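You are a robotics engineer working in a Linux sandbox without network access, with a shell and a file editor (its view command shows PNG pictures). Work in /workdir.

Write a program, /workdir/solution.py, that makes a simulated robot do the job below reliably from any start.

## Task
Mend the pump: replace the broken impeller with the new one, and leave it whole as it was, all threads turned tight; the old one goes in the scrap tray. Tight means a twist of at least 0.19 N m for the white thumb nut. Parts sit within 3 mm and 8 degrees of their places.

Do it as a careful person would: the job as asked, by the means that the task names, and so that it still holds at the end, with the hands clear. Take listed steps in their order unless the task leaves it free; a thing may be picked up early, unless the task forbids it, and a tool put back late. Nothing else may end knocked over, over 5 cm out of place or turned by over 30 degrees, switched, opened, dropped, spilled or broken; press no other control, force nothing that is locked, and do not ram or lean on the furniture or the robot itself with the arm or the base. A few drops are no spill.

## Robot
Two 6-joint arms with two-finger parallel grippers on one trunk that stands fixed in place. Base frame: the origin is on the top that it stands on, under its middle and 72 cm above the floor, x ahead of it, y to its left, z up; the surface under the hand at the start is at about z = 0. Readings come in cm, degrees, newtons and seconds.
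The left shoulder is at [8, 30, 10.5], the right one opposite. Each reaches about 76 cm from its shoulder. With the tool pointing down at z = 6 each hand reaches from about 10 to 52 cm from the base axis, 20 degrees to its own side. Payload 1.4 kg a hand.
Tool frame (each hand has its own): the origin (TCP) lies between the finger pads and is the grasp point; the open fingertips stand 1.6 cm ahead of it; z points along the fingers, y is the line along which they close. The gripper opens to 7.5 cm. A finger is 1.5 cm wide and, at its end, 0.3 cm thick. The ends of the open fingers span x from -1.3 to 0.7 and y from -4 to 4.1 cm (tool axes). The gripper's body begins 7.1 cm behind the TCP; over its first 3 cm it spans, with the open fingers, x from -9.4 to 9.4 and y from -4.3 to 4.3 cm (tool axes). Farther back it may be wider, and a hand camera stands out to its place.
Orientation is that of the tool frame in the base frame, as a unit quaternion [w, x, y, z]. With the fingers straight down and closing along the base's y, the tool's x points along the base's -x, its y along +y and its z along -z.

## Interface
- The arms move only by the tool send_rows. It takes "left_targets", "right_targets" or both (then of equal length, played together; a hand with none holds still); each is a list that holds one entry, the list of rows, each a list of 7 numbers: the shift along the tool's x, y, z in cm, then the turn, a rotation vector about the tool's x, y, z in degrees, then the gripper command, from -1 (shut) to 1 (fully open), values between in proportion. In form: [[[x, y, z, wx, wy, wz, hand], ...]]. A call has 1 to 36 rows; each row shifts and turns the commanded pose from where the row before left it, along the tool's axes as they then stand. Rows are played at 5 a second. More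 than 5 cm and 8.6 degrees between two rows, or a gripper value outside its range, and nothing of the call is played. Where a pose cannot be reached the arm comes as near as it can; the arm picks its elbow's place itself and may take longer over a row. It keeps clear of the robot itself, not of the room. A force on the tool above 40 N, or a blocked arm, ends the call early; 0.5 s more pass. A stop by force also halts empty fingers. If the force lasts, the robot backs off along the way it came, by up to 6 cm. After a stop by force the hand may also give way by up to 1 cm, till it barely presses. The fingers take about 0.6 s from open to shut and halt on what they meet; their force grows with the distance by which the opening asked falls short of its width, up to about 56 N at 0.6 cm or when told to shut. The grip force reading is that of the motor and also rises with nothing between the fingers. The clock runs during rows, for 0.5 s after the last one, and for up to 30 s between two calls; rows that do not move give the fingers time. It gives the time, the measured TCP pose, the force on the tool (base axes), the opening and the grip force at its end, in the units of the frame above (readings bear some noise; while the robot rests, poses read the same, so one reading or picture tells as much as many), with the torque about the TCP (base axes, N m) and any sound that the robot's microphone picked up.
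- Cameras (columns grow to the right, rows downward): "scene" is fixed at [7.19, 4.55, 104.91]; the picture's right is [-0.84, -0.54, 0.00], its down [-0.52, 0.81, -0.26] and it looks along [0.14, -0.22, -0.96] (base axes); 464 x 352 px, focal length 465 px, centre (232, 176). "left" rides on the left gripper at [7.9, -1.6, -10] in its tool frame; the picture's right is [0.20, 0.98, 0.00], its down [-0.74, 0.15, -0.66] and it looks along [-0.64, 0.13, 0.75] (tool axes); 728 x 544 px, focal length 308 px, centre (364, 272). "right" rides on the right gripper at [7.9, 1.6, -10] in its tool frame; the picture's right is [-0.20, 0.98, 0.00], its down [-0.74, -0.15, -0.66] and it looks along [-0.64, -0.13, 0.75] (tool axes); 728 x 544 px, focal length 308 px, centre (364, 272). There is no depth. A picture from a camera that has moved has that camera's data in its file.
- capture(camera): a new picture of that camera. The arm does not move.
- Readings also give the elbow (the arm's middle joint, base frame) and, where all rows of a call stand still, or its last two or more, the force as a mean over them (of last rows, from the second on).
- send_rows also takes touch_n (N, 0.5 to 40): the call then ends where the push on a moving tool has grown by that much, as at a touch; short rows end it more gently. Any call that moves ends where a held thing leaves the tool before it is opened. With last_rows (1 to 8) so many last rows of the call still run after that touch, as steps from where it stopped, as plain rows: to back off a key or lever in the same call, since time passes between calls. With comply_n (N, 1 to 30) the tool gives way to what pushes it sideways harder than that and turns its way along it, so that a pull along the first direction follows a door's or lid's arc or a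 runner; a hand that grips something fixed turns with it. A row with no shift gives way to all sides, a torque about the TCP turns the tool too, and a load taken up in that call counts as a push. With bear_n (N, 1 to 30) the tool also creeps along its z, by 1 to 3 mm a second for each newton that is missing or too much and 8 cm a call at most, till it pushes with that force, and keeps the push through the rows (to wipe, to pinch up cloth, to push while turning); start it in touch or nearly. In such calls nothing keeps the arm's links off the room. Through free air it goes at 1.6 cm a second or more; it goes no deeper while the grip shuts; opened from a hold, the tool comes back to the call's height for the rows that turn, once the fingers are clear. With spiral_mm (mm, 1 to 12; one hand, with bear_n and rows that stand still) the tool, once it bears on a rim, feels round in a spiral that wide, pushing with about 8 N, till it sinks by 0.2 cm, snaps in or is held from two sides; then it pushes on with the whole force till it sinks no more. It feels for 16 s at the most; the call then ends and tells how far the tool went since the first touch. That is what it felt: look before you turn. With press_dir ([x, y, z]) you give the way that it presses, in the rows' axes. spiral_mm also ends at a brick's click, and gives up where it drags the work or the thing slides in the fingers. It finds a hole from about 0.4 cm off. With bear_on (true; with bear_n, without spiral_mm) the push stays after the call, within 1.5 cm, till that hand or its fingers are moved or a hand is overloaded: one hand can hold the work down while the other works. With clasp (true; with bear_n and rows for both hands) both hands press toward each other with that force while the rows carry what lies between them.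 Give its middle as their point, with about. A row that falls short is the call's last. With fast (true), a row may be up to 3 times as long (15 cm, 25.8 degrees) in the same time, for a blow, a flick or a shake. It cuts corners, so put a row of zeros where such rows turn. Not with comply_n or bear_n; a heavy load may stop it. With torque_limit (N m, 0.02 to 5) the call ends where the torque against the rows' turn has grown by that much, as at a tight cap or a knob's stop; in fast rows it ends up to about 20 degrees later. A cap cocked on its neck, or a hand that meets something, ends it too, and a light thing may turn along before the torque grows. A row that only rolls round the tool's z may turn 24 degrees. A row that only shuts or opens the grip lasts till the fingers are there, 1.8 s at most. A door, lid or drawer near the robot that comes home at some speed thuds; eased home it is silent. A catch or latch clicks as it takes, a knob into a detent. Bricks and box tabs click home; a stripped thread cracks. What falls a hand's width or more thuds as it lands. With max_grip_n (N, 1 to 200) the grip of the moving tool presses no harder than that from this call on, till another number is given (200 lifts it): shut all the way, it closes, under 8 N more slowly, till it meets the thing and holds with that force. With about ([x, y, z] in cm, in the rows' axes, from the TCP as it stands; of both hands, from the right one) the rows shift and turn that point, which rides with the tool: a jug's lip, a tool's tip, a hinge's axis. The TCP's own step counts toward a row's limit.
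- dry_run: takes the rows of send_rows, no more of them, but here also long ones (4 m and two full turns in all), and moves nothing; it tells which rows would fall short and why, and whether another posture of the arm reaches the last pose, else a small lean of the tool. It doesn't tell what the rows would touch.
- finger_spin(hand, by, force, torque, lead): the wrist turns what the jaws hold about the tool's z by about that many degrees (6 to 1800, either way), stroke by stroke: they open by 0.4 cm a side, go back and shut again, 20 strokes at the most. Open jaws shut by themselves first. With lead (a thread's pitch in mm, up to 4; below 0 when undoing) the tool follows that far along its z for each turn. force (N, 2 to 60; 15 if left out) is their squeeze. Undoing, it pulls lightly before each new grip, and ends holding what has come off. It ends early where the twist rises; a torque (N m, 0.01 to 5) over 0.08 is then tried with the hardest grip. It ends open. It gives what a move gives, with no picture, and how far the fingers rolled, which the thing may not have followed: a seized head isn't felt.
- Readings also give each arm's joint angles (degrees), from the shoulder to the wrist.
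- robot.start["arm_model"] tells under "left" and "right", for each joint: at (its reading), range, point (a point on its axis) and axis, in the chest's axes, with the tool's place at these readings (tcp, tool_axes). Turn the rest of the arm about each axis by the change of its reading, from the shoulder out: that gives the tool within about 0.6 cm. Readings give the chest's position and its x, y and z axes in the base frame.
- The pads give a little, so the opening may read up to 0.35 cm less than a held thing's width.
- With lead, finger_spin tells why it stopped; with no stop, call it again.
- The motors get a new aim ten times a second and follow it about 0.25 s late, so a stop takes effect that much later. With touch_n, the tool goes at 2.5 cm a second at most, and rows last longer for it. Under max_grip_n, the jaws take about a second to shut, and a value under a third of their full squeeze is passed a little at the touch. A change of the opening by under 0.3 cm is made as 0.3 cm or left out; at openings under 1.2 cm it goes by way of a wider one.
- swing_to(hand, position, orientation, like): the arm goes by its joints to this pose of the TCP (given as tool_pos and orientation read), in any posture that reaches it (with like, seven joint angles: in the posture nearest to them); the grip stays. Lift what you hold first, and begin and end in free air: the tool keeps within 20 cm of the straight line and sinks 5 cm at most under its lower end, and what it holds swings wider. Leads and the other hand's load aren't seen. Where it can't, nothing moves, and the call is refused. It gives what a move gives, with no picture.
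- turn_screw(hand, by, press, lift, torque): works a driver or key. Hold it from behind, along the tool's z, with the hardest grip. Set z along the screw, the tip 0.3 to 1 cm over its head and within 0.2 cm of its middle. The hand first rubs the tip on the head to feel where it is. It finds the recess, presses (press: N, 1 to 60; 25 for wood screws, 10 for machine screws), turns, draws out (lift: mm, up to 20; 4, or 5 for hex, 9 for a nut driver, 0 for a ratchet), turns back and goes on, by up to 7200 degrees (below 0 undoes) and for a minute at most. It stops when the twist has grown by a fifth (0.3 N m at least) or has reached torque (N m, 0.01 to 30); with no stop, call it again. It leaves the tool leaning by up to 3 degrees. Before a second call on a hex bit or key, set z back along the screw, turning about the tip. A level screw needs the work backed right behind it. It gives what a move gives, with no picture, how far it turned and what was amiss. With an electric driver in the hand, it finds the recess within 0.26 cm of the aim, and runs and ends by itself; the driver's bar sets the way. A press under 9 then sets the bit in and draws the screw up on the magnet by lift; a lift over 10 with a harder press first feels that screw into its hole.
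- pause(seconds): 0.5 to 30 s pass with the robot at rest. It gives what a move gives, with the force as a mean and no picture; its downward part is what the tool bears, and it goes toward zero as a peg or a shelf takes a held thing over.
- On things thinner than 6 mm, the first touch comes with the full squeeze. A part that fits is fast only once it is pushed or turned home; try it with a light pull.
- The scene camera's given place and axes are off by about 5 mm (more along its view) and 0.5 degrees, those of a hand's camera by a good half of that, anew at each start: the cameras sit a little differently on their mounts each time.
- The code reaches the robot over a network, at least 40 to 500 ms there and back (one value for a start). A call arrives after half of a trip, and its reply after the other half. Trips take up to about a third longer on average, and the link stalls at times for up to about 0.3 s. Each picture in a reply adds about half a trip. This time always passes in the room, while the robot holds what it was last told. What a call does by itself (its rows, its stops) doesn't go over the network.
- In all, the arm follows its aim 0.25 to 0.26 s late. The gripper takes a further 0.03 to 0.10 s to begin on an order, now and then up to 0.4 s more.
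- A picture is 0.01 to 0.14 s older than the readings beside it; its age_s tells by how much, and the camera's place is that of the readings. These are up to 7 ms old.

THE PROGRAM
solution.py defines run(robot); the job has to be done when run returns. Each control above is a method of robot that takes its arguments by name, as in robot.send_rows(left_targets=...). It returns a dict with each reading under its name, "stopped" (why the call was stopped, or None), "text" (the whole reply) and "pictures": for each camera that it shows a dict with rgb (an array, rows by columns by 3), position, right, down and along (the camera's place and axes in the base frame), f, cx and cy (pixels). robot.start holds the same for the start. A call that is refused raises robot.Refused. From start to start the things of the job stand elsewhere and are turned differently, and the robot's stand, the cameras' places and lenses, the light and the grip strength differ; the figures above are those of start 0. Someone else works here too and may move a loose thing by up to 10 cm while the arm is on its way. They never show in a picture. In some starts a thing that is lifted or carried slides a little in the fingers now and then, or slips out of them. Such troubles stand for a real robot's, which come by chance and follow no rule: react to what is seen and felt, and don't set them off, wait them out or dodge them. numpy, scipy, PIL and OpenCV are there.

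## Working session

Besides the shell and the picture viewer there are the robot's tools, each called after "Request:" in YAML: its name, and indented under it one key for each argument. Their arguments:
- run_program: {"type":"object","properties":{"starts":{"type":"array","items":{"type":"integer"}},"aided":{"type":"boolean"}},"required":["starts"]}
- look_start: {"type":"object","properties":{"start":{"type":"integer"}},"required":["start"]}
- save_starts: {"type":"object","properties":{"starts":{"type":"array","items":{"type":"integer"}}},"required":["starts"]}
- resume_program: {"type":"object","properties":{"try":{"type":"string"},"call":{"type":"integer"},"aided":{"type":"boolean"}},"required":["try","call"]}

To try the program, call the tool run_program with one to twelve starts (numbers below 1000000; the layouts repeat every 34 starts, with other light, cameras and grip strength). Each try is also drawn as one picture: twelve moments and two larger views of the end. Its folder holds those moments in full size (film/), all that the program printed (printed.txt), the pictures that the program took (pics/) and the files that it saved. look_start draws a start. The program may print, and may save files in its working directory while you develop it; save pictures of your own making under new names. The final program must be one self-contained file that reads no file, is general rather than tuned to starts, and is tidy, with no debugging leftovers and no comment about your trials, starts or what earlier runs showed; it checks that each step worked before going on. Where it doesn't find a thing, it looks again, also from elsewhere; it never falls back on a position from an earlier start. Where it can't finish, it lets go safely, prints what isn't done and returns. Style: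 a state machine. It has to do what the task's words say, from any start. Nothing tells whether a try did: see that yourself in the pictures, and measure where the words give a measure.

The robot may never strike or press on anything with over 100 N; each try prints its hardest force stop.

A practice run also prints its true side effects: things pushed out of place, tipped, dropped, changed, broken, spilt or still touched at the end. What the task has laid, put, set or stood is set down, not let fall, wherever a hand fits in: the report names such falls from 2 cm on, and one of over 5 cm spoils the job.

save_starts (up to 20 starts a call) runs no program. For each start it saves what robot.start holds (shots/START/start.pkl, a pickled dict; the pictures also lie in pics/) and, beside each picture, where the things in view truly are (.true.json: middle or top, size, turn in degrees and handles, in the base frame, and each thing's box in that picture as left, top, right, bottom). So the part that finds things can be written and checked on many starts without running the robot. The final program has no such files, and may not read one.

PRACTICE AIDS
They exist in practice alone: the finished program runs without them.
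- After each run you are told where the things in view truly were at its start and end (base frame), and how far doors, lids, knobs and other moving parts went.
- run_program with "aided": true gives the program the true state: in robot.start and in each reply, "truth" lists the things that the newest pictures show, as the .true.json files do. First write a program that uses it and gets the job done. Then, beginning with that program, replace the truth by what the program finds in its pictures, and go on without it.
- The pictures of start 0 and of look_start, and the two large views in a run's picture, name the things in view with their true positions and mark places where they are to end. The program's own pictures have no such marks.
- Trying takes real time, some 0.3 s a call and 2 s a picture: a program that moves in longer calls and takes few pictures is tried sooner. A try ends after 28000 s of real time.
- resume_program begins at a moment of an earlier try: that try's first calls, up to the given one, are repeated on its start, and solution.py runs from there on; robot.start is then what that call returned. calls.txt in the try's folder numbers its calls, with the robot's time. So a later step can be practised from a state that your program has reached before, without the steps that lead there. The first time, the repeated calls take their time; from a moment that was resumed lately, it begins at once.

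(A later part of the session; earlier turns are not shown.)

```bash
cd /workdir && cat src/e_bench.py src/f1_mover.py
```

```text
# ---------------------------------------------------------------- the bench

class Part:
    """A loose part: its looks, how it is gripped and fitted, and where it is."""

    def __init__(self, name, outline, seat, radius, height, width, hold, entry, period, yaws=(0,), tilts=(), warmth=0):
        self.name, self.outline = name, outline
        self.seat = seat      # its pose in the pump
        self.radius, self.height = radius, height
        self.width = width    # of the piece that the fingers grip
        self.hold = hold      # the height of the fingertips over its foot
        self.entry = entry    # how far over its seat it meets its stud or shaft
        self.period = period  # the turn after which it fits again
        self.yaws = yaws      # the turns at which it looks different
        self.tilts = tilts    # those at which it may come to rest after a fall
        self.warmth = warmth  # of its colour: more (1) or less (-1) than the table's, or no telling (0)
        self.small = radius < 2
        self.leeway = (1, 1, 0.05, 0.3, 0.3, 10) if self.small else (1, 1, 0.3, 1.5, 1.5, 5)  # for fits on a floor
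        self.fitted = True
        self.proud = 0.0      # how far it was seen to stand over its seat
        self.undone = 0.0     # how far a nut is turned off its seat
        self.berth = None     # the spot on the table that is kept free for it
        self.place = None     # its pose while it lies on the bench
        self.lost = False     # it is not at that place, and has to be looked for
        self.fallen = False   # it may lie there any way up
        self.gripped = None   # its pose in the tool's axes as it was gripped,
        self.held = None      # and as it was last seen there

    @property
    def spot(self):
        return apply(self.place, self.outline.middle)[:2]

    def lowest(self, place):
        return float(min(apply(place, self.outline.points)[:, 2].min(), place[2, 3]))

    def attitudes(self, tilt):
        """The poses in which it lies on a floor at this tilt, with its middle over the origin."""
        yaws = range(0, 360, 20) if 0 < tilt < 180 else yaw_of(self.place) + np.array(self.yaws)
        places = [turn @ pose(turn=(0, tilt, 0)) @ pose(-self.outline.middle) for turn in turned(yaws)]
        return [shifted(place, (0, 0, -self.lowest(place))) for place in places]

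    def grasp(self, yaw, lift=0.0):
        """The tool pose at which it is gripped where it stands, or this far over that."""
        return self.place @ gripping(0, 0, self.hold + lift, yaw - yaw_of(self.place))


class Tray:
    """A square tray, known by its colour."""

    FLOOR = 0.4

    def __init__(self, name, height, coloured):
        self.name, self.height, self.coloured = name, height, coloured
        self.place = None

    def find(self, view):
        """Look in a picture for a square of the tray's colour with bare table round it; whether it was found."""
        def cells(xs, ys):
            return np.stack(np.meshgrid(np.arange(*xs, 0.5), np.arange(*ys, 0.5), [0.7 * self.height]), -1)[:, :, 0]

        spots = cells((-2, 55), (-64, 64))
        red, blue = view.hues(spots).transpose(2, 0, 1)
        own = self.coloured(red, blue) & (np.linalg.norm(spots - view.eye, axis=2) < 2.2 * view.eye[2])
        evidence = np.where(own, 1.0, -1.0 * (red - blue > 0.4))
        matches = []
        for turn in turned(range(0, 90, 5)):
            beyond = outside_box(turn, cells((-12, 12.5), (-12, 12.5)), 7, 7)
            match = cv2.filter2D(evidence, -1, np.where(beyond < 0, 1.0, -1.0 * (beyond < 1.5))) / (beyond < 0).sum()
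            matches.append((match.max(), shifted(turn, spots.reshape(-1, 3)[match.argmax()] * (1, 1, 0))))
        score, place = max(matches, key=lambda match: match[0])
        share = own[outside_box(place, spots, 7, 7) < 0].mean()
        log(self.name, (round(float(score), 2), round(float(share), 2), place))
        found = score > 0.7 and share > 0.45
        if found:
            self.place = place
        return found

    def holds(self, part):
        """Whether the part lies flat in the tray."""
        return outside_box(self.place, (*part.spot, 0), 4.5, 4.5) < 0 and tilt_of(part.place) < 10


def is_red(red, blue):
    return (red > 0.28) & (red + blue > 0.2)


def is_blue(red, blue):
    return (blue > 0.03) & (blue - red > 0.13)


def hand_points():
    """Points on the outside of the hand, its camera and its wrist, in the tool's axes."""
    body = [(x, y, -7.1) for x in np.linspace(-9.4, 3, 7) for y in np.linspace(-4.5, 4.5, 5)]
    camera = [(x, y, z) for x, z in ((6, -8), (9.5, -8.4), (11, -10.5), (8, -13)) for y in (-3.7, -1.2, 1.2, 3.7)]
    wrist = [(-9, y, -14) for y in (-4, 0, 4)]
    return np.array(body + camera + wrist, float)


def finger_points(gap):
    """Points on the fingers at this opening, in the tool's axes."""
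    return np.array([(x, side * (gap / 2 + y), z) for z, thick in ((1.6, 0.35), (0.5, 0.6), (-1, 0.9), (-3.5, 1.9))
                     for x in np.linspace(0.95 * z - 2.1, 0.6, 3) for y in (0, thick) for side in (-1, 1)])


class Bench:
    """What stands on the table, and the room that it leaves for a hand."""

    HAND = hand_points()

    def __init__(self):
        self.pump = self.leaflet = None
        self.scrap = Tray("scrap tray", 2.5, is_red)
        self.spares = Tray("spares tray", 1.2, is_blue)
        self.nuts = [Part(f"thumb nut {k + 1}", nut_outline(), upright(*stud, NUT_SEAT), radius=1.3, height=1.5,
                          width=2.4, hold=0.3, entry=0.8, period=30, tilts=(38, 90, 180), warmth=-1)
                     for k, stud in enumerate(STUDS)]
        self.cover = Part("cover", cover_outline(), upright(0, 0, COVER_SEAT), radius=6.4, height=4.2,
                          width=3.4, hold=1.3, entry=1.4, period=360, yaws=range(-60, 60, 5))
        self.cap = Part("cap", cap_outline(), upright(0, 0, CAP_SEAT), radius=0.9, height=1.5,
                        width=1.6, hold=0.3, entry=0.8, period=360, tilts=(90, 180), warmth=1)
        self.old, self.new = (Part(name, impeller_outline(vanes), upright(0, 0, IMPELLER_SEAT), radius=2.9, height=3.0,
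                                   width=1.65, hold=1.6, entry=3.8, period=60, yaws=yaws)
                              for name, vanes, yaws in (("old impeller", (), (0,)),
                                                        ("new impeller", range(30, 360, 60), range(-30, 30, 10))))
        self.new.fitted = False
        self.parts = [*self.nuts, self.cover, self.cap, self.old, self.new]

    # ---- looks

    def pump_outline(self):
        shape = body_outline(not self.cover.fitted)
        for part in self.parts:
            if part.fitted:
                shape.join(part.outline, part.seat, edges=part is self.cover or part in self.nuts)
        return shape

    def find_pump(self, view):
        """Look for the pump in a picture of the whole table; whether it was found."""
        fits = view.hunt(self.pump_outline(), grid((12, 44), (-32, 32), 8), 8, turned(range(0, 360, 10)),
                         (1, 1, 0.5, 0.7, 0.7, 4), 12)
        log("scene pump", [(round(fit.score, 2), f6(fit.place)) for fit in fits[:1]])
        found = bool(fits) and fits[0].score > 0.55
        if found:
            self.pump = upright(*fits[0].place[:2, 3], 0, yaw_of(fits[0].place))
        return found

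    def find_leaflet(self, view):
        fits = view.hunt(leaflet_outline(), grid((38, 62), (-30, 30), 6), 6, turned(range(-24, 25, 3)),
                         (1, 1, 0.3, 0.5, 0.5, 3), 8)
        log("scene leaflet", [(round(fit.score, 2), f6(fit.place)) for fit in fits[:1]])
        found = bool(fits) and fits[0].score > 0.5
        if found:
            self.leaflet = upright(*fits[0].place[:2, 3], 0, yaw_of(fits[0].place))
        return found

    def is_part(self, view, part, fit):
        """Whether a fit is a good one of this part, rather than of another or of the table's grain."""
        middle = apply(fit.place, part.outline.middle)
        places = [(p, self.pump @ p.seat if p.fitted else p.place) for p in self.parts if p is not part and not p.lost]
        if any(place is not None and norm(apply(place, p.outline.middle) - middle) < 1.5 for p, place in places):
            return False
        if fit.score < 0.55 or fit.count < 0.3 * len(part.outline.points):
            return False
        table = np.array([s for s in grid((2, 50), (-56, 56), 4) if self.elbow_room(s[:2]) > 0.5])
        table = table[view.shows(table)]
        if not part.warmth or len(table) < 3:
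            return True
        inner = middle + [(*polar(0.5 * part.radius, angle), 0) for angle in range(0, 360, 20)]
        own, wood = (np.median(view.hues(points) @ (1, -1)) for points in (inner, table))
        log("  warmth", (round(float(own), 2), round(float(wood), 2)))
        return part.warmth * (own - wood) > 0.15

    # ---- room

    @property
    def shelf(self):
        """The near corner of the shelf that overhangs the table to the left of the job's things."""
        marks = ((self.leaflet, (-22.6, 36.5)), (self.spares.place, (0.7, 9.5)), (self.scrap.place, (1.5, 63.5)))
        corners = [place[:2, 3] + step for place, step in marks if place is not None]
        return np.array([*np.mean(corners, 0), 33.0]) if corners else None

    def shelf_room(self, links):
        return float(np.linalg.norm(np.maximum(self.shelf - links, 0), axis=1).min())

    def headroom(self, tool):
        """How far the hand's body stays from the table, the pump, the leaflet, the mast and the arms' feet."""
        points = apply(tool, self.HAND)
        pump = self.pump[:2, 3]
        towers = [((0, 0), 2.2, 100), ((0, 0), 5, 8), ((6, -30), 7.5, 14), ((6, 30), 7.5, 14),
                  (pump, 2.0, 12.1), (pump, 6.8, 10), (pump, 8.8, 7.5), (pump, 999, 0)]
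        x, y, z = apply(inv(self.leaflet), points).T
        leaflet = np.maximum(0.47 * z - 0.88 * x, np.abs(y) - 21) - 0.5
        return float(min(clear_of(towers, points).min(), leaflet.min()))

    def snags(self, points, ignore, gap):
        """How many of these points come nearer than gap to anything that stands on the table."""
        solids = self.pump_outline().solid(0, -5, 1.3, 6, 8).solids
        towers = [(apply(self.pump, (x, y, 0))[:2], radius, top) for x, y, radius, _, top in solids] + [((0, 0), 5, 8)]
        for part in self.parts:
            if part is not ignore and part.place is not None:
                towers += [(part.spot, part.radius, part.place[2, 3] + 1.3), (part.spot, part.width / 2, part.height)]
        close = clear_of(towers, points) < gap
        close |= (outside_box(self.pump, points, 8.4, 6.67) < gap) & (points[:, 2] < 0.75 + gap)
        for tray in (self.scrap, self.spares):
            close |= (np.abs(outside_box(tray.place, points, 6.8, 6.8)) < 0.5 + gap) & (points[:, 2] < tray.height + gap)
        return int(close.sum())

    def elbow_room(self, spot, ignore=None):
        """How far a spot on the table lies from everything that stands there or is to lie there."""
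        boxes = [(self.leaflet @ pose((10, 0, 0)), 10, 21), (self.pump, 8.5, 7.5), (self.scrap.place, 7, 7),
                 (self.spares.place, 7, 7), (pose((6, -30, 0)), 6, 11), (pose((6, 30, 0)), 6, 11)]
        gaps = [norm(spot) - 6] + [outside_box(place, (*spot, 0), *halves) for place, *halves in boxes]
        for part in self.parts:
            taken = part.berth if part.place is None else part.spot
            if taken is not None and part is not ignore:
                gaps.append(norm(spot - taken) - part.radius)
        return float(min(gaps))

    def floor(self, spot):
        """The height of what a part lies on at this spot."""
        point = (*spot[:2], 0)
        in_pump = apply(inv(self.pump), point)[:2]
        if min(norm(in_pump - stud) for stud in STUDS) < 0.6:
            return NUT_SEAT + 0.6
        if norm(in_pump) < 4:
            return NUT_SEAT if self.cover.fitted else IMPELLER_SEAT + 0.7 * (self.old.fitted or self.new.fitted)
        if any(outside_box(tray.place, point, 6.7, 6.7) < 0 for tray in (self.scrap, self.spares)):
            return Tray.FLOOR
        return 0.75 if outside_box(self.pump, point, 8.4, 6.67) < 0 else 0.0

    def passing_height(self, spot):
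        """The height at which fingertips, or the foot of what they hold, pass over a spot."""
        return float(np.interp(norm(spot - self.pump[:2, 3]), (13, 19), (self.ceiling, 6.0)))

    @property
    def ceiling(self):
        return 13.5 if self.cover.fitted else 13.0


def clear_of(towers, points):
    """How far each point lies from the nearest of these upright cylinders (foot, radius, top)."""
    return np.min([np.maximum(np.linalg.norm(points[:, :2] - foot, axis=1) - radius, points[:, 2] - top)
                   for foot, radius, top in towers], 0)


def outside_box(place, points, half_x, half_y):
    beyond = np.abs(apply(inv(place), points))[..., :2] - (half_x, half_y)
    return np.linalg.norm(np.maximum(beyond, 0), axis=-1) + np.minimum(beyond.max(-1), 0)


def levelled(place, height):
    """The upright pose with the same turn and the same point at this height."""
    x, y, z = apply(place, (0, 0, height))
    return upright(x, y, z - height, yaw_of(place))


# ---------------------------------------------------------------- getting about

class Mover:
    """An arm at the bench: it finds its way between the things there, and keeps the pump in sight."""

    ROLLS = (0, 20, -20, 40, -40, 60, -60, 80, -80, 100, -100)

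    def __init__(self, arm, bench):
        self.arm, self.bench = arm, bench
        self.load = None
        self.other = None  # the other arm, which is parked while this one works
        self.parked = False
        self.waiting = np.zeros((0, 3))  # the room that this arm takes up when it is parked

    @property
    def grip(self):
        """The upright frame between the fingertips."""
        return self.arm.tool @ inv(LEANING)

    @property
    def hang(self):
        """How far the load hangs under the fingertips."""
        return max(self.load.hold, -self.load.lowest(LEANING @ self.load.held)) if self.load else 0.0

    def outward(self, spot):
        return bearing(np.asarray(spot)[:2] - self.arm.base)

    # ---- reach

    def is_free(self, tool):
        arm, bench = self.arm, self.bench
        joints = arm.as_read(tool)[1] if bench.headroom(tool) > 1.0 else None
        if joints is None or arm.margin(joints) < 4 or bench.shelf_room(arm.links(joints)) < 6:
            return False
        return cdist(apply(tool, bench.HAND), self.other.waiting).min(initial=99) > 5

    def can_reach(self, spot, heights, yaw, lean=15):
        return all(self.is_free(gripping(*spot[:2], z, yaw, lean)) for z in heights)

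    def best_yaw(self, spot, heights, rolls=ROLLS):
        yaws = (self.outward(spot) + roll for roll in rolls)
        return next((yaw for yaw in yaws if self.can_reach(spot, heights, yaw)), None)

    def heights_at(self, spot, part):
        """The least and greatest height of the fingertips as they take or leave a part at this spot."""
        return self.bench.floor(spot) + part.hold, self.bench.passing_height(spot) + part.hold

    def reaches(self, spot, part):
        return self.best_yaw(spot, self.heights_at(spot, part)) is not None

    # ---- moving

    def move(self, *steps, **options):
        """Play the steps, and notice if the load is lost; gives why it stopped, or None."""
        self.parked = False
        stop = self.arm.go(*steps, **options)
        if self.load and self.arm.gap < self.load.width - 0.7:
            log("dropped", self.arm)
            part, self.load = self.load, None
            part.place = levelled(self.arm.tool @ part.held, 0)
            part.lost = part.fallen = True
            raise Trouble(f"the {part.name} slipped out of the fingers")
        return stop

    def glide(self, *steps, **options):
        """Play steps that should meet nothing."""
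        stop = self.move(*steps, **options)
        if stop:
            raise Trouble(f"the {self.arm.side} arm was stopped: {stop}")

    def route(self, target, pull):
        """Tool poses round the arm's foot, over the target; midway they are drawn in by pull."""
        ends = []
        for grip in (self.grip, target @ inv(LEANING)):
            out = self.outward(grip[:3, 3])
            ends.append(np.array([norm(grip[:2, 3] - self.arm.base), out, wrap(yaw_of(grip) - out), grip[2, 3]]))
        change = ends[1] - ends[0]
        length = np.hypot(abs(change[0]) + 2 * pull, np.radians(change[1]) * ends[0][0])
        path = []
        for t in np.linspace(0, 1, int(max(length / 2.5, abs(change[1] + change[2]) / 12)) + 2):
            radius, out, roll, z = ends[0] + t * change
            spot = self.arm.base + polar(radius - pull * np.sin(np.pi * t), out)
            path.append(gripping(*spot, max(z, self.bench.passing_height(spot) + self.hang), out + roll))
        return path

    def best_route(self, target):
        routes = (self.route(target, pull) for pull in (0, 3, 6, 9))
        return min(routes, key=lambda route: sum(not self.is_free(tool) for tool in route))

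    def travel(self, target, rest=4):
        """Go up, across and down again to a tool pose."""
        path = self.best_route(target)
        self.glide(path[0], 1, *path[1:], 1, target, rest, shift=3.0, turn=14)
        if norm((self.arm.tool - target)[:3, 3]) > 2.5:
            raise Trouble(f"the {self.arm.side} arm was held up on its way")

    def high_pose(self, inward=0, radius=17.0):
        """A pose with the hand high, turned in by this angle from the farthest that the arm may swing out."""
        arm, bench = self.arm, self.bench
        for azimuth in range(30, -60, -5):
            ray = [(*(arm.base + polar(r, -azimuth * arm.mirror)), 37) for r in range(0, 40, 2)]
            if bench.shelf is None or bench.shelf_room(np.array(ray)) > 9:
                break
        yaw = -max(azimuth - inward, -60) * arm.mirror
        return pointing_down(*(arm.base + polar(radius, yaw)), 15.0, yaw)

    def stand_by(self, tool):
        """Take the hand to a high pose. A hand that points ahead first swings out from under the shelf."""
        here = self.arm.tool
        if self.arm.sightings:
            self.travel(tool)
        elif here[2, 2] > -0.6:
            foot = pose((*self.arm.base, 0))
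            swing = self.outward(tool[:3, 3]) - self.outward(here[:3, 3])
            self.glide(*(foot @ turn @ inv(foot) @ here for turn in turned(np.linspace(0, swing, 9)[1:])), 2, tool, 4)
        else:
            self.glide(shifted(here, (0, 0, max(14.5 - here[2, 3], 0))), 2, tool, 4)

    def park(self):
        """Go to the resting pose, out of the other arm's way."""
        arm = self.arm
        if not self.parked:
            self.stand_by(self.high_pose())
            self.parked = True
            self.waiting = np.vstack([arm.links(arm.joints), apply(arm.tool, self.bench.HAND), [arm.tool[:3, 3]]])

    # ---- looking

    def check_camera(self):
        for inward, radius in ((0, 24), (15, 27), (30, 24), (45, 27)):
            if self.arm.mount is None:
                self.arm.go(7.5)
                self.stand_by(self.high_pose(inward, radius))
                self.arm.find_fingers()
        if self.arm.mount is None:
            raise Trouble(f"the {self.arm.side} camera does not make out its fingers")

    def loaded(self, shape, view):
        """The pump's outline with the load in front of it."""
        if self.load:
            shape.join(self.load.outline, inv(self.bench.pump) @ view.tool @ self.load.held, edges=False)
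        return shape

    def calibrate(self):
        """Learn the arm's errors, and the pump's place, from three views of the pump."""
        arm, bench = self.arm, self.bench
        arm.sightings = []
        for rolls in ((0, 20, -20, 40, -40), (-70, -50, -30), (70, 50, 30)):
            yaw = self.best_yaw(bench.pump[:2, 3], [14], rolls)
            if yaw is None:
                continue
            self.travel(gripping(*bench.pump[:2, 3], 14, yaw), 6)
            view = arm.look()
            shape = self.loaded(bench.pump_outline(), view)
            fit = view.locate(shape, bench.pump, 0.75)
            log("first", view, fit)
            if fit.score > 0.6:
                bench.pump = levelled(arm.learn(view, shape, fit.place, 0, anchored=True), 9)
        if not arm.sightings:
            raise Moved(f"the {arm.side} camera does not find the pump")

    def see_pump(self, view=None, learn=False):
        """Update the pump's pose from a picture."""
        view, bench = view or self.arm.look(), self.bench
        shape = self.loaded(bench.pump_outline(), view)
        fit = view.locate(shape, bench.pump, 0.62)
        log("pump", view, fit)
        if fit.score < 0.52:
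            raise Moved("the pump is not where it was")
        place = self.arm.learn(view, shape, fit.place, 0) if learn and fit.score > 0.7 else fit.place
        bench.pump = levelled(place, 9)

    def see_load(self, view):
        """Update how the load sits in the fingers; whether that is still much as it was gripped."""
        part = self.load
        prior = view.tool @ part.gripped
        slides = [(0, 0, z, *(view.tool[:3, 1] * angle)) for z in np.arange(part.hold - part.height, 0.5, 0.3)
                  for angle in range(-30, 31, 5)]
        firm = view.find(part.outline, prior, (0.2, 0.2, 0.06, 0.3, 0.3, 1), 10)
        loose = view.find(part.outline, prior, (1, 1, 1, 8, 8, 8), 70, slides, 12)
        change = offset(prior, loose.place)
        slid = loose.support > firm.support + 0.08 and (norm(change[:3]) > 0.5 or norm(change[3:5]) > 4)
        fit = loose if slid else firm
        log("load", view, fit)
        log("slid" if slid else "  firm", (round(firm.support, 2), round(loose.support, 2), change))
        if fit.score > 0.4:
            part.held = inv(view.tool) @ fit.place
        return fit.score > 0.4 and not slid

    def check_load(self):
        """Take a picture in which the load has to sit as it was gripped."""
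        view = self.arm.look()
        if not self.see_load(view):
            raise Trouble(f"the {self.load.name} has slid in the fingers")
        return view
```

```bash
cd /workdir && cat src/f2_handler.py
```

```text
# ---------------------------------------------------------------- loose parts

class Handler(Mover):
    """It also finds, picks up and sets down the parts that lie on the bench."""

    # ---- finding

    def make_out(self, view, part, spots, spacing):
        """The best fit of a part near any of the spots, whichever way it lies; None if there is none."""
        fits = [fit for tilt in (0, *part.tilts)
                for fit in view.hunt(part.outline, spots, spacing, part.attitudes(tilt), part.leeway, 12, 3)]
        if not part.small and fits and fits[0].score < 0.7:
            propped = spread_over((0.3, 0.9, 1.5), range(-20, 21, 10), (-10, 0, 10))
            fits += [view.find(part.outline, fit.place, (3, 3, 1.5, 20, 20, 10), 40, propped, 8) for fit in fits[:7:3]]
        fits.sort(key=lambda fit: -fit.support)
        log("  made out", [(round(f.support, 2), round(tilt_of(f.place)), f.place[:2, 3].round(1)) for f in fits[:6]])
        return next((fit for fit in fits if self.bench.is_part(view, part, fit)), None)

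    def see_part(self, part):
        """Update the pose of a part that lies under the hand from a picture."""
        arm, bench = self.arm, self.bench
        view, floor = arm.look(), bench.floor(part.spot)
        if part.small:
            fit = view.find(part.outline, part.place, part.leeway, 50)
        else:
            fit = view.locate(part.outline, part.place, 0.68, part.yaws if part.period < 360 else (0,))
        if not bench.is_part(view, part, fit) or (part.fallen and part.small):
            fit = self.make_out(view, part, [np.array([*part.spot, floor])], 6)
        log(part.name, view, fit)
        if fit is None:
            part.lost = part.fallen = True
            raise Trouble(f"the {part.name} is not where it was")
        part.place = fit.place
        if not part.small and tilt_of(fit.place) < (5 if arm.sightings else 9) and bench.floor(part.spot) < 1:
            part.place = levelled(arm.learn(view, part.outline, fit.place, bench.floor(part.spot)), 1.5)

    def outlooks(self, centre, spots):
        """Tool poses to search round a centre from, each with how well it shows each of the spots."""
        arm, bench = self.arm, self.bench
        solids, in_pump = bench.pump_outline().solids, inv(bench.pump)
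        for radius, swing, roll, lean in product(range(16, 41, 6), range(-60, 61, 20), range(-100, 101, 50), (0, 15)):
            out = self.outward(centre) + swing
            tool = gripping(*(arm.base + polar(radius, out)), 14, out + roll, lean)
            if abs(out) < 100 and self.is_free(tool):
                view = arm.prospect(tool)
                hidden = behind_cylinders(apply(in_pump, spots + (0, 0, 0.5)), apply(in_pump, view.eye), solids)
                whole = np.all([view.shows(spots + (*polar(2, angle), 0.5)) for angle in range(0, 360, 90)], 0)
                yield tool, (whole & ~hidden) * np.interp(np.linalg.norm(spots - view.eye, axis=1), (25, 38), (1, 0))

    def search(self, part):
        """Look for a lost part from one place after another, the likeliest first; whether it was found."""
        arm, bench, centre = self.arm, self.bench, part.spot
        spots = [spot for spot in grid((0, 52), (-62, 62), 4) if apply(inv(bench.leaflet), spot)[0] < 0]
        spots += [apply(bench.pump, (*spot, 0)) for spot in (*STUDS, (0, 0))]
        spots = np.array([(*spot[:2], bench.floor(spot)) for spot in spots])
        odds = 1 / (1 + (np.linalg.norm(spots[:, :2] - centre, axis=1) / 8) ** 3)
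        outlooks = list(self.outlooks(centre, spots))
        arm.go(7.5)
        for _ in range(min(7, len(outlooks))):
            tool, seen = max(outlooks, key=lambda outlook: odds @ outlook[1])
            self.travel(tool)
            view = arm.look()
            fit = self.make_out(view, part, spots[seen > 0], 4)
            log("search", view, fit)
            if fit:
                part.place, part.lost = fit.place, False
                return True
            odds *= 1 - 0.9 * seen
        return False

    # ---- picking up

    def snags(self, tool, part):
        """How many points of the open hand would come close to other things than the part."""
        fingers, hand = apply(tool, finger_points(part.width + 2.6)), apply(tool, self.bench.HAND)
        return self.bench.snags(fingers, part, 0.2) + self.bench.snags(hand, part, 1.5)

    def pick_yaw(self, part, for_pump):
        """The yaw to grip a lying part at, such that the hand can also bring it to its seat."""
        spot, seat = part.spot, self.bench.pump @ part.seat
        low, high = self.heights_at(spot, part)
        for_pump = for_pump and tilt_of(part.place) < 30
        options = []
        for roll in range(-100, 101, 10):
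            yaw = self.outward(spot) + roll
            there = wrap(yaw + yaw_of(seat) - yaw_of(part.place) - self.outward(seat[:3, 3]), part.period)
            cost = roll ** 2 + for_pump * there ** 2 + 1e4 * self.snags(gripping(*spot, low, yaw), part)
            options.append((cost, yaw, self.outward(seat[:3, 3]) + there))
        at_seat = (seat[2, 3] + part.hold, self.bench.ceiling + part.hold)
        for _, yaw, there in sorted(options):
            if self.can_reach(spot, (low, high), yaw) and (not for_pump or self.can_reach(seat[:2, 3], at_seat, there)):
                return yaw
        raise Trouble(f"the {part.name} is out of reach")

    def approach(self, part, for_pump):
        """Bring the open fingers over a part, and see how it lies; gives the hand's yaw."""
        self.arm.go(part.width + 2.6)
        for _ in range(4):
            spot, tilt, yaw = part.spot, tilt_of(part.place), self.pick_yaw(part, for_pump)
            hover = part.height + (1.8 if self.arm.sightings else 4)
            self.travel(gripping(*spot, self.bench.floor(spot) + hover, yaw))
            self.see_part(part)
            if norm(part.spot - spot) < 2.5 and abs(tilt_of(part.place) - tilt) < 20:
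                return yaw
        raise Trouble(f"the {part.name} does not stay in its place")

    def shut_on(self, part, place):
        """Shut the fingers on a part that lies at this pose."""
        arm = self.arm
        arm.go(0.0, 2)
        log("shut", arm)
        if abs(arm.gap - part.width) > 0.35:
            raise Trouble(f"the fingers did not get the {part.name}")
        part.held = inv(arm.tool) @ place
        part.held[1, 3] -= apply(part.held, (0, 0, part.hold + 0.6))[1]
        part.place, part.fitted, part.fallen, part.gripped, self.load = None, False, False, part.held, part

    def pick_up(self, part, for_pump=True):
        """Take a part up from where it lies, upright."""
        for _ in range(5):
            yaw = self.approach(part, for_pump)
            if tilt_of(part.place) < 30:
                break
            self.turn_over(part)
        else:
            raise Trouble(f"the {part.name} does not stand up")
        self.glide(part.grasp(yaw, part.height + 1.2 - part.hold), 1, part.grasp(yaw, 0.6), 3, shift=1)
        self.see_part(part)
        if tilt_of(part.place) > 30:
            raise Trouble(f"the {part.name} has fallen over")
        self.arm.settle(part.grasp(yaw), 0.12, 1.0)
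        self.shut_on(part, part.place)
        self.glide(shifted(self.arm.aim, (0, 0, 1.5)), 1, shift=0.75)

    def leans(self, spot, yaw, part):
        """The leans at which the hand can take or leave a small part at this spot and yaw."""
        low, high = self.heights_at(spot, part)
        if not self.can_reach(spot, (low + 3, high), yaw):
            return []
        return [lean for lean in range(-38, 43, 5) if self.can_reach(spot, (low, low + 3), yaw, lean)
                and not self.snags(gripping(*spot, low + 0.2, yaw, lean), part)]

    def turn_over(self, part):
        """Take up a small part that has fallen over, tip it as far upright as the wrist allows, and set it down."""
        arm, berth = self.arm, self.free_spot(part)
        if tilt_of(part.place) < 150:
            yaws = bearing(part.place[:2, 2]) + np.array([0, 180])
        else:
            yaws = self.outward(part.spot) + np.array(self.ROLLS)
        takes = [(yaw, lean) for yaw in yaws for lean in self.leans(part.spot, yaw, part)]
        facing = max((self.outward(berth) + roll for roll in (70, -70, 90, -90, 50, -50, 0)),
                     key=lambda yaw: len(self.leans(berth, yaw, part)))
        options = [(tilt_of(leaning(last) @ inv(gripping(0, 0, 0, yaw, lean)) @ part.place) + 0.05 * abs(lean - 15),
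                    yaw, lean, last) for (yaw, lean), last in product(takes, self.leans(berth, facing, part))]
        if not options:
            raise Trouble(f"the fingers do not get at the {part.name}")
        _, yaw, lean, last = min(options)
        log("turn over", (min(options), berth, facing))
        floor = self.bench.floor(part.spot)
        self.travel(gripping(*part.spot, floor + 3.5, yaw))
        self.see_part(part)
        x, y, z = apply(part.place, part.outline.middle)
        z = max(z - 0.6, floor + 0.3)
        self.glide(gripping(x, y, floor + 3.2, yaw, lean), 1, gripping(x, y, z + 0.3, yaw, lean), 2, shift=1)
        arm.settle(gripping(x, y, z, yaw, lean), 0.12, 1.0)
        self.shut_on(part, part.place)
        self.glide(shifted(arm.aim, (0, 0, 2.5)), 1, shift=1)
        self.travel(gripping(*berth, 3.5, facing), 1)
        self.glide(gripping(*berth, 3.2, facing, last), 1, gripping(*berth, 2.0, facing, last), 2, shift=1)
        self.let_down(0.0)
        part.fallen, part.period = True, 30
        arm.go(part.width + 2.6)

    # ---- setting down

    def free_spot(self, part, other=None):
        """Keep a clear spot on the table for a part, that this arm and the other one, if any, can reach."""
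        bench, workers = self.bench, [self, other] if other else [self]
        pump = bench.pump[:2, 3]

        def suits(spot):
            return (norm(spot - pump) > 13 and bench.elbow_room(spot, part) > part.radius + 0.5
                    and all(worker.reaches(spot, part) for worker in workers))

        def merit(spot):
            room = min(bench.elbow_room(spot, part) - max(part.radius, 2.5), 3.0)
            return room - 0.05 * norm(spot - pump) - 0.04 * max(abs(norm(spot - w.arm.base) - 31) for w in workers)

        if part.berth is None or not suits(part.berth):
            spots = [spot[:2] for spot in grid((12, 47), (-46, 46), 1.5)]
            spots = [s for s in spots if norm(s - pump) > 14 and all(20 < norm(s - w.arm.base) < 48 for w in workers)]
            part.berth = next(filter(suits, sorted(spots, key=merit, reverse=True)), None)
        if part.berth is None:
            raise Trouble(f"there is no room to lay down the {part.name}")
        return part.berth

    def hold_over(self, spot):
        """Carry the load over a spot; gives a picture from there."""
        part = self.load
        yaw = self.best_yaw(spot, self.heights_at(spot, part))
        if yaw is None:
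            raise Trouble(f"the place for the {part.name} is out of reach")
        self.travel(gripping(*spot, self.bench.floor(spot) + part.height + self.hang - part.hold + 1.0, yaw), 3)
        view = self.arm.look()
        self.see_load(view)
        return view

    def let_down(self, floor):
        """Lower the load till it touches the floor, let go and lift the hand."""
        part, arm = self.load, self.arm
        for _ in range(3):
            foot = part.lowest(arm.tool @ part.held) - floor
            stop = self.move(shifted(arm.aim, (0, 0, -max(foot, 0) - 0.8)), 2, shift=0.15, touch_n=6)
            log("touch", arm)
            if stop and part.lowest(arm.tool @ part.held) < floor + 0.7:
                break
        part.place, self.load = levelled(arm.tool @ part.held, part.outline.middle[2]), None
        part.place[2, 3] = np.clip(part.place[2, 3], floor - 0.25, floor + 0.25)
        arm.go(part.width + 1.6, 1, shifted(arm.aim, (0, 0, part.height - part.hold + 1.2)), 4, shift=1.5)

    def set_down(self, spot):
        """Stand the load, which is held over this spot, on it, and see that it is there."""
        part, arm, floor = self.load, self.arm, self.bench.floor(spot)
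        facing = yaw_of(arm.tool @ part.held)
        tools = (upright(*spot, floor, facing + roll) @ inv(part.held) for roll in self.ROLLS)
        level = next(filter(self.is_free, tools), None)
        if level is None:
            part.fallen = True
        else:
            self.glide(shifted(level, (0, 0, 1.2)), 1, shift=1)
        self.let_down(floor)
        self.see_part(part)

    def lay_down(self, other=None):
        """Set the load down on the table, where this arm and the other one, if any, can reach it."""
        spot = self.free_spot(self.load, other)
        self.hold_over(spot)
        self.set_down(spot)
```

```bash
cd /workdir && cat src/f3_fitter.py
```

```text
# ---------------------------------------------------------------- work on the pump

class Fitter(Handler):
    """It also takes the parts off the pump and fits them on again."""

    THREAD = 6 * 360  # degrees from a nut's seat to the end of its stud
    PITCH = 0.1
    TIGHT = 0.40      # N m as read; the wrist's own friction is about 0.07 of it

    def back_off(self):
        """Take the hand straight up from where a step has failed. A part that sticks in the pump is left there."""
        arm, part = self.arm, self.load
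        if not part:
            arm.go(min(arm.gap + 1.5, 7.5))
        rise = self.bench.passing_height(self.grip[:2, 3]) + self.hang - self.grip[2, 3]
        if rise > 0 and self.move(shifted(arm.tool, (0, 0, rise)), 2, shift=0.5, touch_n=20) and part:
            if norm((arm.tool @ part.held - self.bench.pump @ part.seat)[:3, 3]) < part.entry + 0.3:
                self.leave_in_pump()

    # ---- the cover, the cap and the impellers

    def take_out(self, part):
        """Draw a part straight up out of the pump."""
        arm, bench = self.arm, self.bench
        z, clear = part.seat[2, 3] + part.hold, 13.0 + part.hold
        yaw = self.best_yaw(bench.pump[:2, 3], (z, clear))
        if yaw is None:
            raise Trouble(f"the {part.name} is out of reach")
        arm.go(part.width + 2.0)
        self.come_over((0, 0), bench.ceiling, yaw)
        self.glide(gripping(*bench.pump[:2, 3], z + 1, yaw), 3, shift=1.5)
        self.see_pump()
        x, y, floor = bench.pump[:3, 3]
        arm.settle(gripping(x, y, floor + z + part.proud, yaw), 0.12, 1.0)
        self.shut_on(part, shifted(bench.pump @ part.seat, (0, 0, part.proud)))
        z, part.proud = z + part.proud, 0.0
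        self.move(gripping(x, y, floor + z + 1.2, yaw), 2, shift=0.2)
        log("drawn", arm)
        if self.grip[2, 3] < floor + z + 0.7:
            self.move(arm.tool)
            self.leave_in_pump()
            raise Trouble(f"the {part.name} does not come out")
        self.glide(gripping(x, y, floor + clear, yaw), 3, shift=0.6)
        self.see_load(arm.look())

    def come_over(self, point, z, yaw):
        """Bring the empty hand over a point of the pump, as a picture from there shows it."""
        for _ in range(3):
            spot = apply(self.bench.pump, (*point[:2], 0))[:2]
            self.travel(gripping(*spot, z, yaw))
            self.see_pump(learn=True)
            if norm(apply(self.bench.pump, (*point[:2], 0))[:2] - spot) < 1.0:
                return
        raise Moved("the pump does not stay in its place")

    def over(self, goal, height):
        """The tool pose that holds the load this high over a pose in the pump."""
        return shifted(self.bench.pump @ goal, (0, 0, height)) @ inv(self.load.held)

    def height_over(self, goal):
        return float((self.arm.tool @ self.load.held - self.bench.pump @ goal)[2, 3])

    def bring(self):
        """Carry the load over its seat; gives the nearest pose in the pump in which it fits."""
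        part, bench = self.load, self.bench
        seat = bench.pump @ part.seat
        facing = yaw_of(gripping(0, 0, 0, self.outward(seat[:3, 3])) @ part.held) - yaw_of(seat)
        goals = [part.seat @ upright(0, 0, 0, facing + wrap(-facing, part.period) + k * part.period)
                 for k in (0, -1, 1, -2, 2, -3, 3)]
        top = bench.ceiling - part.seat[2, 3]
        goal = next((g for g in goals if self.is_free(self.over(g, 0)) and self.is_free(self.over(g, top))), goals[0])
        outside = [tool for tool in self.best_route(self.over(goal, top))
                   if norm((tool @ part.held - bench.pump)[:2, 3]) > part.radius + 7]
        if outside and not part.small:
            self.travel(outside[-1], 2)
            self.check_load()
        self.travel(self.over(goal, top))
        self.see_pump(self.check_load(), learn=True)
        return goal

    def line_up(self, goal):
        """Hold the load just over its stud or shaft, by pictures that show both."""
        arm, height = self.arm, self.load.entry + 0.35
        self.glide(self.over(goal, height + 0.5), 2, shift=1.5)
        for _ in range(4):
            arm.settle(self.over(goal, height))
            self.see_pump(self.check_load())
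            log("lined", (offset(self.bench.pump @ goal, arm.tool @ self.load.held), arm.reply["clock"]))
            if norm((self.over(goal, height) - arm.tool)[:2, 3]) < 0.1:
                break

    def press(self, goal, force, seconds, **options):
        """Push the load straight down; gives its height over the goal."""
        down = self.arm.tool[:3, :3].T @ (0, 0, -1)
        self.move(int(5 * seconds), bear_n=force, press_dir=[round(float(v), 3) for v in down], **options)
        log("press", self.arm)
        log("height", round(self.height_over(goal), 2))
        return self.height_over(goal)

    def enter(self, goal):
        """Bring the load down onto its stud or shaft, feeling round for it if need be; whether it went on."""
        entry = self.load.entry
        self.line_up(goal)
        if self.press(goal, 5, 1.4) > entry - 0.1:
            self.press(goal, 8, 1, spiral_mm=4)
        if self.height_over(goal) < entry - 0.1:
            return True
        self.move(shifted(self.arm.aim, (0, 0, 0.9)), 2, shift=0.3)
        return False

    def fit_in(self, push):
        """Put the load on its shaft or studs and push it home."""
        part = self.load
        goal = self.bring()
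        if not any(self.enter(goal) for _ in range(3)):
            raise Trouble(f"the {part.name} does not go on")
        if self.press(goal, push, 1.5 + 0.6 * self.height_over(goal)) > 0.35:
            self.press(goal, min(push + 6, 30), 1, spiral_mm=2)
        if self.height_over(goal) > 0.5:
            raise Trouble(f"the {part.name} does not go home")
        self.leave_in_pump()

    def leave_in_pump(self):
        part, arm = self.load, self.arm
        part.fitted, part.berth, self.load = True, None, None
        arm.go(part.width + 1.6, 1, shifted(arm.aim, (0, 0, part.height - part.hold + 0.8)), 4, shift=1.5)

    def is_home(self, part):
        """See from over a fitted part how far it stands proud of its seat."""
        view = self.arm.look()
        self.see_pump(view)
        seat, steps = self.bench.pump @ part.seat, spread_over(z=np.arange(-0.2, part.entry + 0.4, 0.1))
        fit = view.find(part.outline, seat, (0.05, 0.05, 1, 1, 1, 3), 0, steps)
        log("seated", view, fit)
        log("proud", offset(seat, fit.place))
        part.proud = max(offset(seat, fit.place)[2], 0.0) if fit.score > 0.4 else 0.0
        return fit.score > 0.4 and part.proud < 0.2

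    # ---- the thumb nuts

    def stud(self, nut):
        """The point at which the fingertips hold a nut on its stud."""
        rise = self.PITCH * np.clip(nut.undone, 0, self.THREAD) / 360
        return apply(self.bench.pump @ nut.seat, (0, 0, nut.hold + rise))

    def swing(self, nut):
        """The least, middle and greatest yaw at which the hand can turn a nut on its stud."""
        centre = self.stud(nut)
        middle = self.best_yaw(centre, (8.7, 13.8))
        if middle is None:
            raise Trouble(f"{nut.name} is out of reach")
        ends = []
        for way in (-10, 10):
            yaw = middle
            while abs(yaw + way - self.outward(centre)) < 101 and self.can_reach(centre, (8.7, 10.6), yaw + way):
                yaw += way
            ends.append(yaw)
        if ends[1] - ends[0] < 30:
            raise Trouble(f"there is no room to turn {nut.name}")
        return ends[0], middle, ends[1]

    def yaw_about(self, centre):
        """The hand's yaw, counted from the direction of a point from the arm's foot."""
        return self.outward(centre) + wrap(yaw_of(self.grip) - self.outward(centre))

    def arc(self, centre, z, yaw, rate, start=None):
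        """Tool poses round an upright line to this height and yaw, from the hand's own or the start's."""
        start = start or (self.grip[2, 3], self.yaw_about(centre))
        count = int(np.ceil(abs(yaw - start[1]) / rate + 1e-6))
        return [gripping(*centre[:2], *step) for step in np.linspace(start, (z, yaw), count + 1)[1:]]

    def stroke(self, nut, start, end, look=False, rate=14, **options):
        """Turn the open hand to the yaw start, grip the nut and turn it to the yaw end; gives why it stopped."""
        centre = self.stud(nut)
        ready = [3.9, *self.arc(centre, centre[2], start, 22), 2]
        if look:
            self.glide(*ready, 2, turn=24)
            self.see_pump()
            centre = self.stud(nut)
            ready = [gripping(*centre, start)]
        rise = self.PITCH * (end - start) / 360
        turning = [*self.arc(centre, centre[2] + rise, end, rate, (centre[2], start)), 1]
        if options:
            self.glide(*ready, 0.0, turn=24)
            stop = self.move(*turning, turn=rate + 0.4, **options)
        else:
            stop = self.glide(*ready, 0.0, *turning, turn=24)
        log("stroke", self.arm)
        if abs(self.arm.gap - nut.width) > 0.35:
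            raise Trouble(f"the fingers did not get {nut.name}")
        nut.undone += self.yaw_about(centre) - start
        return stop

    def comes_off(self):
        """Pull lightly on the gripped nut; whether it follows."""
        before, aim = self.grip[2, 3], self.arm.aim
        for lift, least in ((0.45, 0.2), (0.9, 0.55)):
            self.move(shifted(aim, (0, 0, lift + before - (aim @ inv(LEANING))[2, 3])), 2, shift=0.25)
            log("pull", self.arm)
            if self.grip[2, 3] - before < least:
                self.move(aim)
                return False
        return True

    def reach_down_to(self, nut, middle, yaw):
        """Bring the open fingers round a nut on its stud, at this yaw."""
        self.arm.go(4.0)
        self.come_over(nut.seat[:2, 3], 12.5, middle)
        centre = self.stud(nut)
        self.glide(*self.arc(centre, 10.8, yaw, 20), 2, turn=24)
        self.glide(gripping(*centre, yaw), 1, shift=1)

    def unscrew(self, nut):
        """Turn a nut off its stud and lift it."""
        low, middle, high = self.swing(nut)
        self.reach_down_to(nut, middle, low)
        for count in range(int(1.5 * self.THREAD / (high - low))):
            self.stroke(nut, low, high, look=count % 4 == 1)
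            if nut.undone > self.THREAD - 280 and self.comes_off():
                break
        else:
            raise Trouble(f"{nut.name} does not come off")
        nut.fitted, nut.undone, self.load = False, self.THREAD, nut
        nut.held = nut.gripped = inv(LEANING) @ upright(0, 0, -nut.hold)
        centre, z = self.stud(nut), self.grip[2, 3] + 0.5
        self.glide(gripping(*centre[:2], z, high), *self.arc(centre, 13.8, middle, 14, (z, high)), 1, turn=24)

    def start_thread(self):
        """Set the nut in the hand on its stud and turn it till it holds."""
        nut, arm = self.load, self.arm
        low, middle, high = self.swing(nut)
        start, end = min(middle + 60, high), max(middle - 60, low)
        self.bring()
        for _ in range(4):
            self.glide(*self.arc(self.stud(nut), 10.8, start, 14), 2, turn=24)
            if not self.enter(nut.seat @ upright(0, 0, 0, yaw_of(arm.tool @ nut.held) - yaw_of(self.bench.pump))):
                continue
            axis = pose((arm.tool @ nut.held)[:3, 3])
            turns = [upright(0, 0, self.PITCH * angle / 360 - 0.1, angle)
                     for angle in np.linspace(0, end - start, int((start - end) / 12) + 1)]
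            self.move(*(axis @ turn @ inv(axis) @ arm.aim for turn in turns), 1, turn=24)
            log("started", arm)
            if not self.comes_off():
                nut.fitted, nut.berth, nut.undone, self.load = True, None, self.THREAD + end - start, None
                return
        raise Trouble(f"{nut.name} does not take its thread")

    def run_down(self, nut):
        """Turn a started nut till it bears on the cover."""
        low, _, high = self.swing(nut)
        for count in range(int(1.5 * self.THREAD / (high - low))):
            rate = 8 if nut.undone - (high - low) < 320 else 14
            if self.stroke(nut, high, low, count % 4 == 0, rate, torque_limit=0.25):
                log("undone", round(nut.undone))
                return
        raise Trouble(f"{nut.name} does not come to its seat")

    def tighten(self, nut):
        """Turn a seated nut on in small steps till the wrist feels it tight."""
        arm = self.arm
        low, middle, high = self.swing(nut)
        start = min(max(middle + 20, low + 70), high)
        self.stroke(nut, start, start - 4, rate=4)
        centre = self.stud(nut)
        for yaw in np.arange(start - 8, low - 1, -3.0):
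            self.move(gripping(*centre, yaw), 1)
            log("twist", arm)
            if arm.torque[2] > self.TIGHT:
                break
        else:
            raise Trouble(f"{nut.name} does not get tight")
        arm.go(4.0, 1, gripping(*centre[:2], centre[2] + 2.2, yaw), 4, shift=1.5)
```

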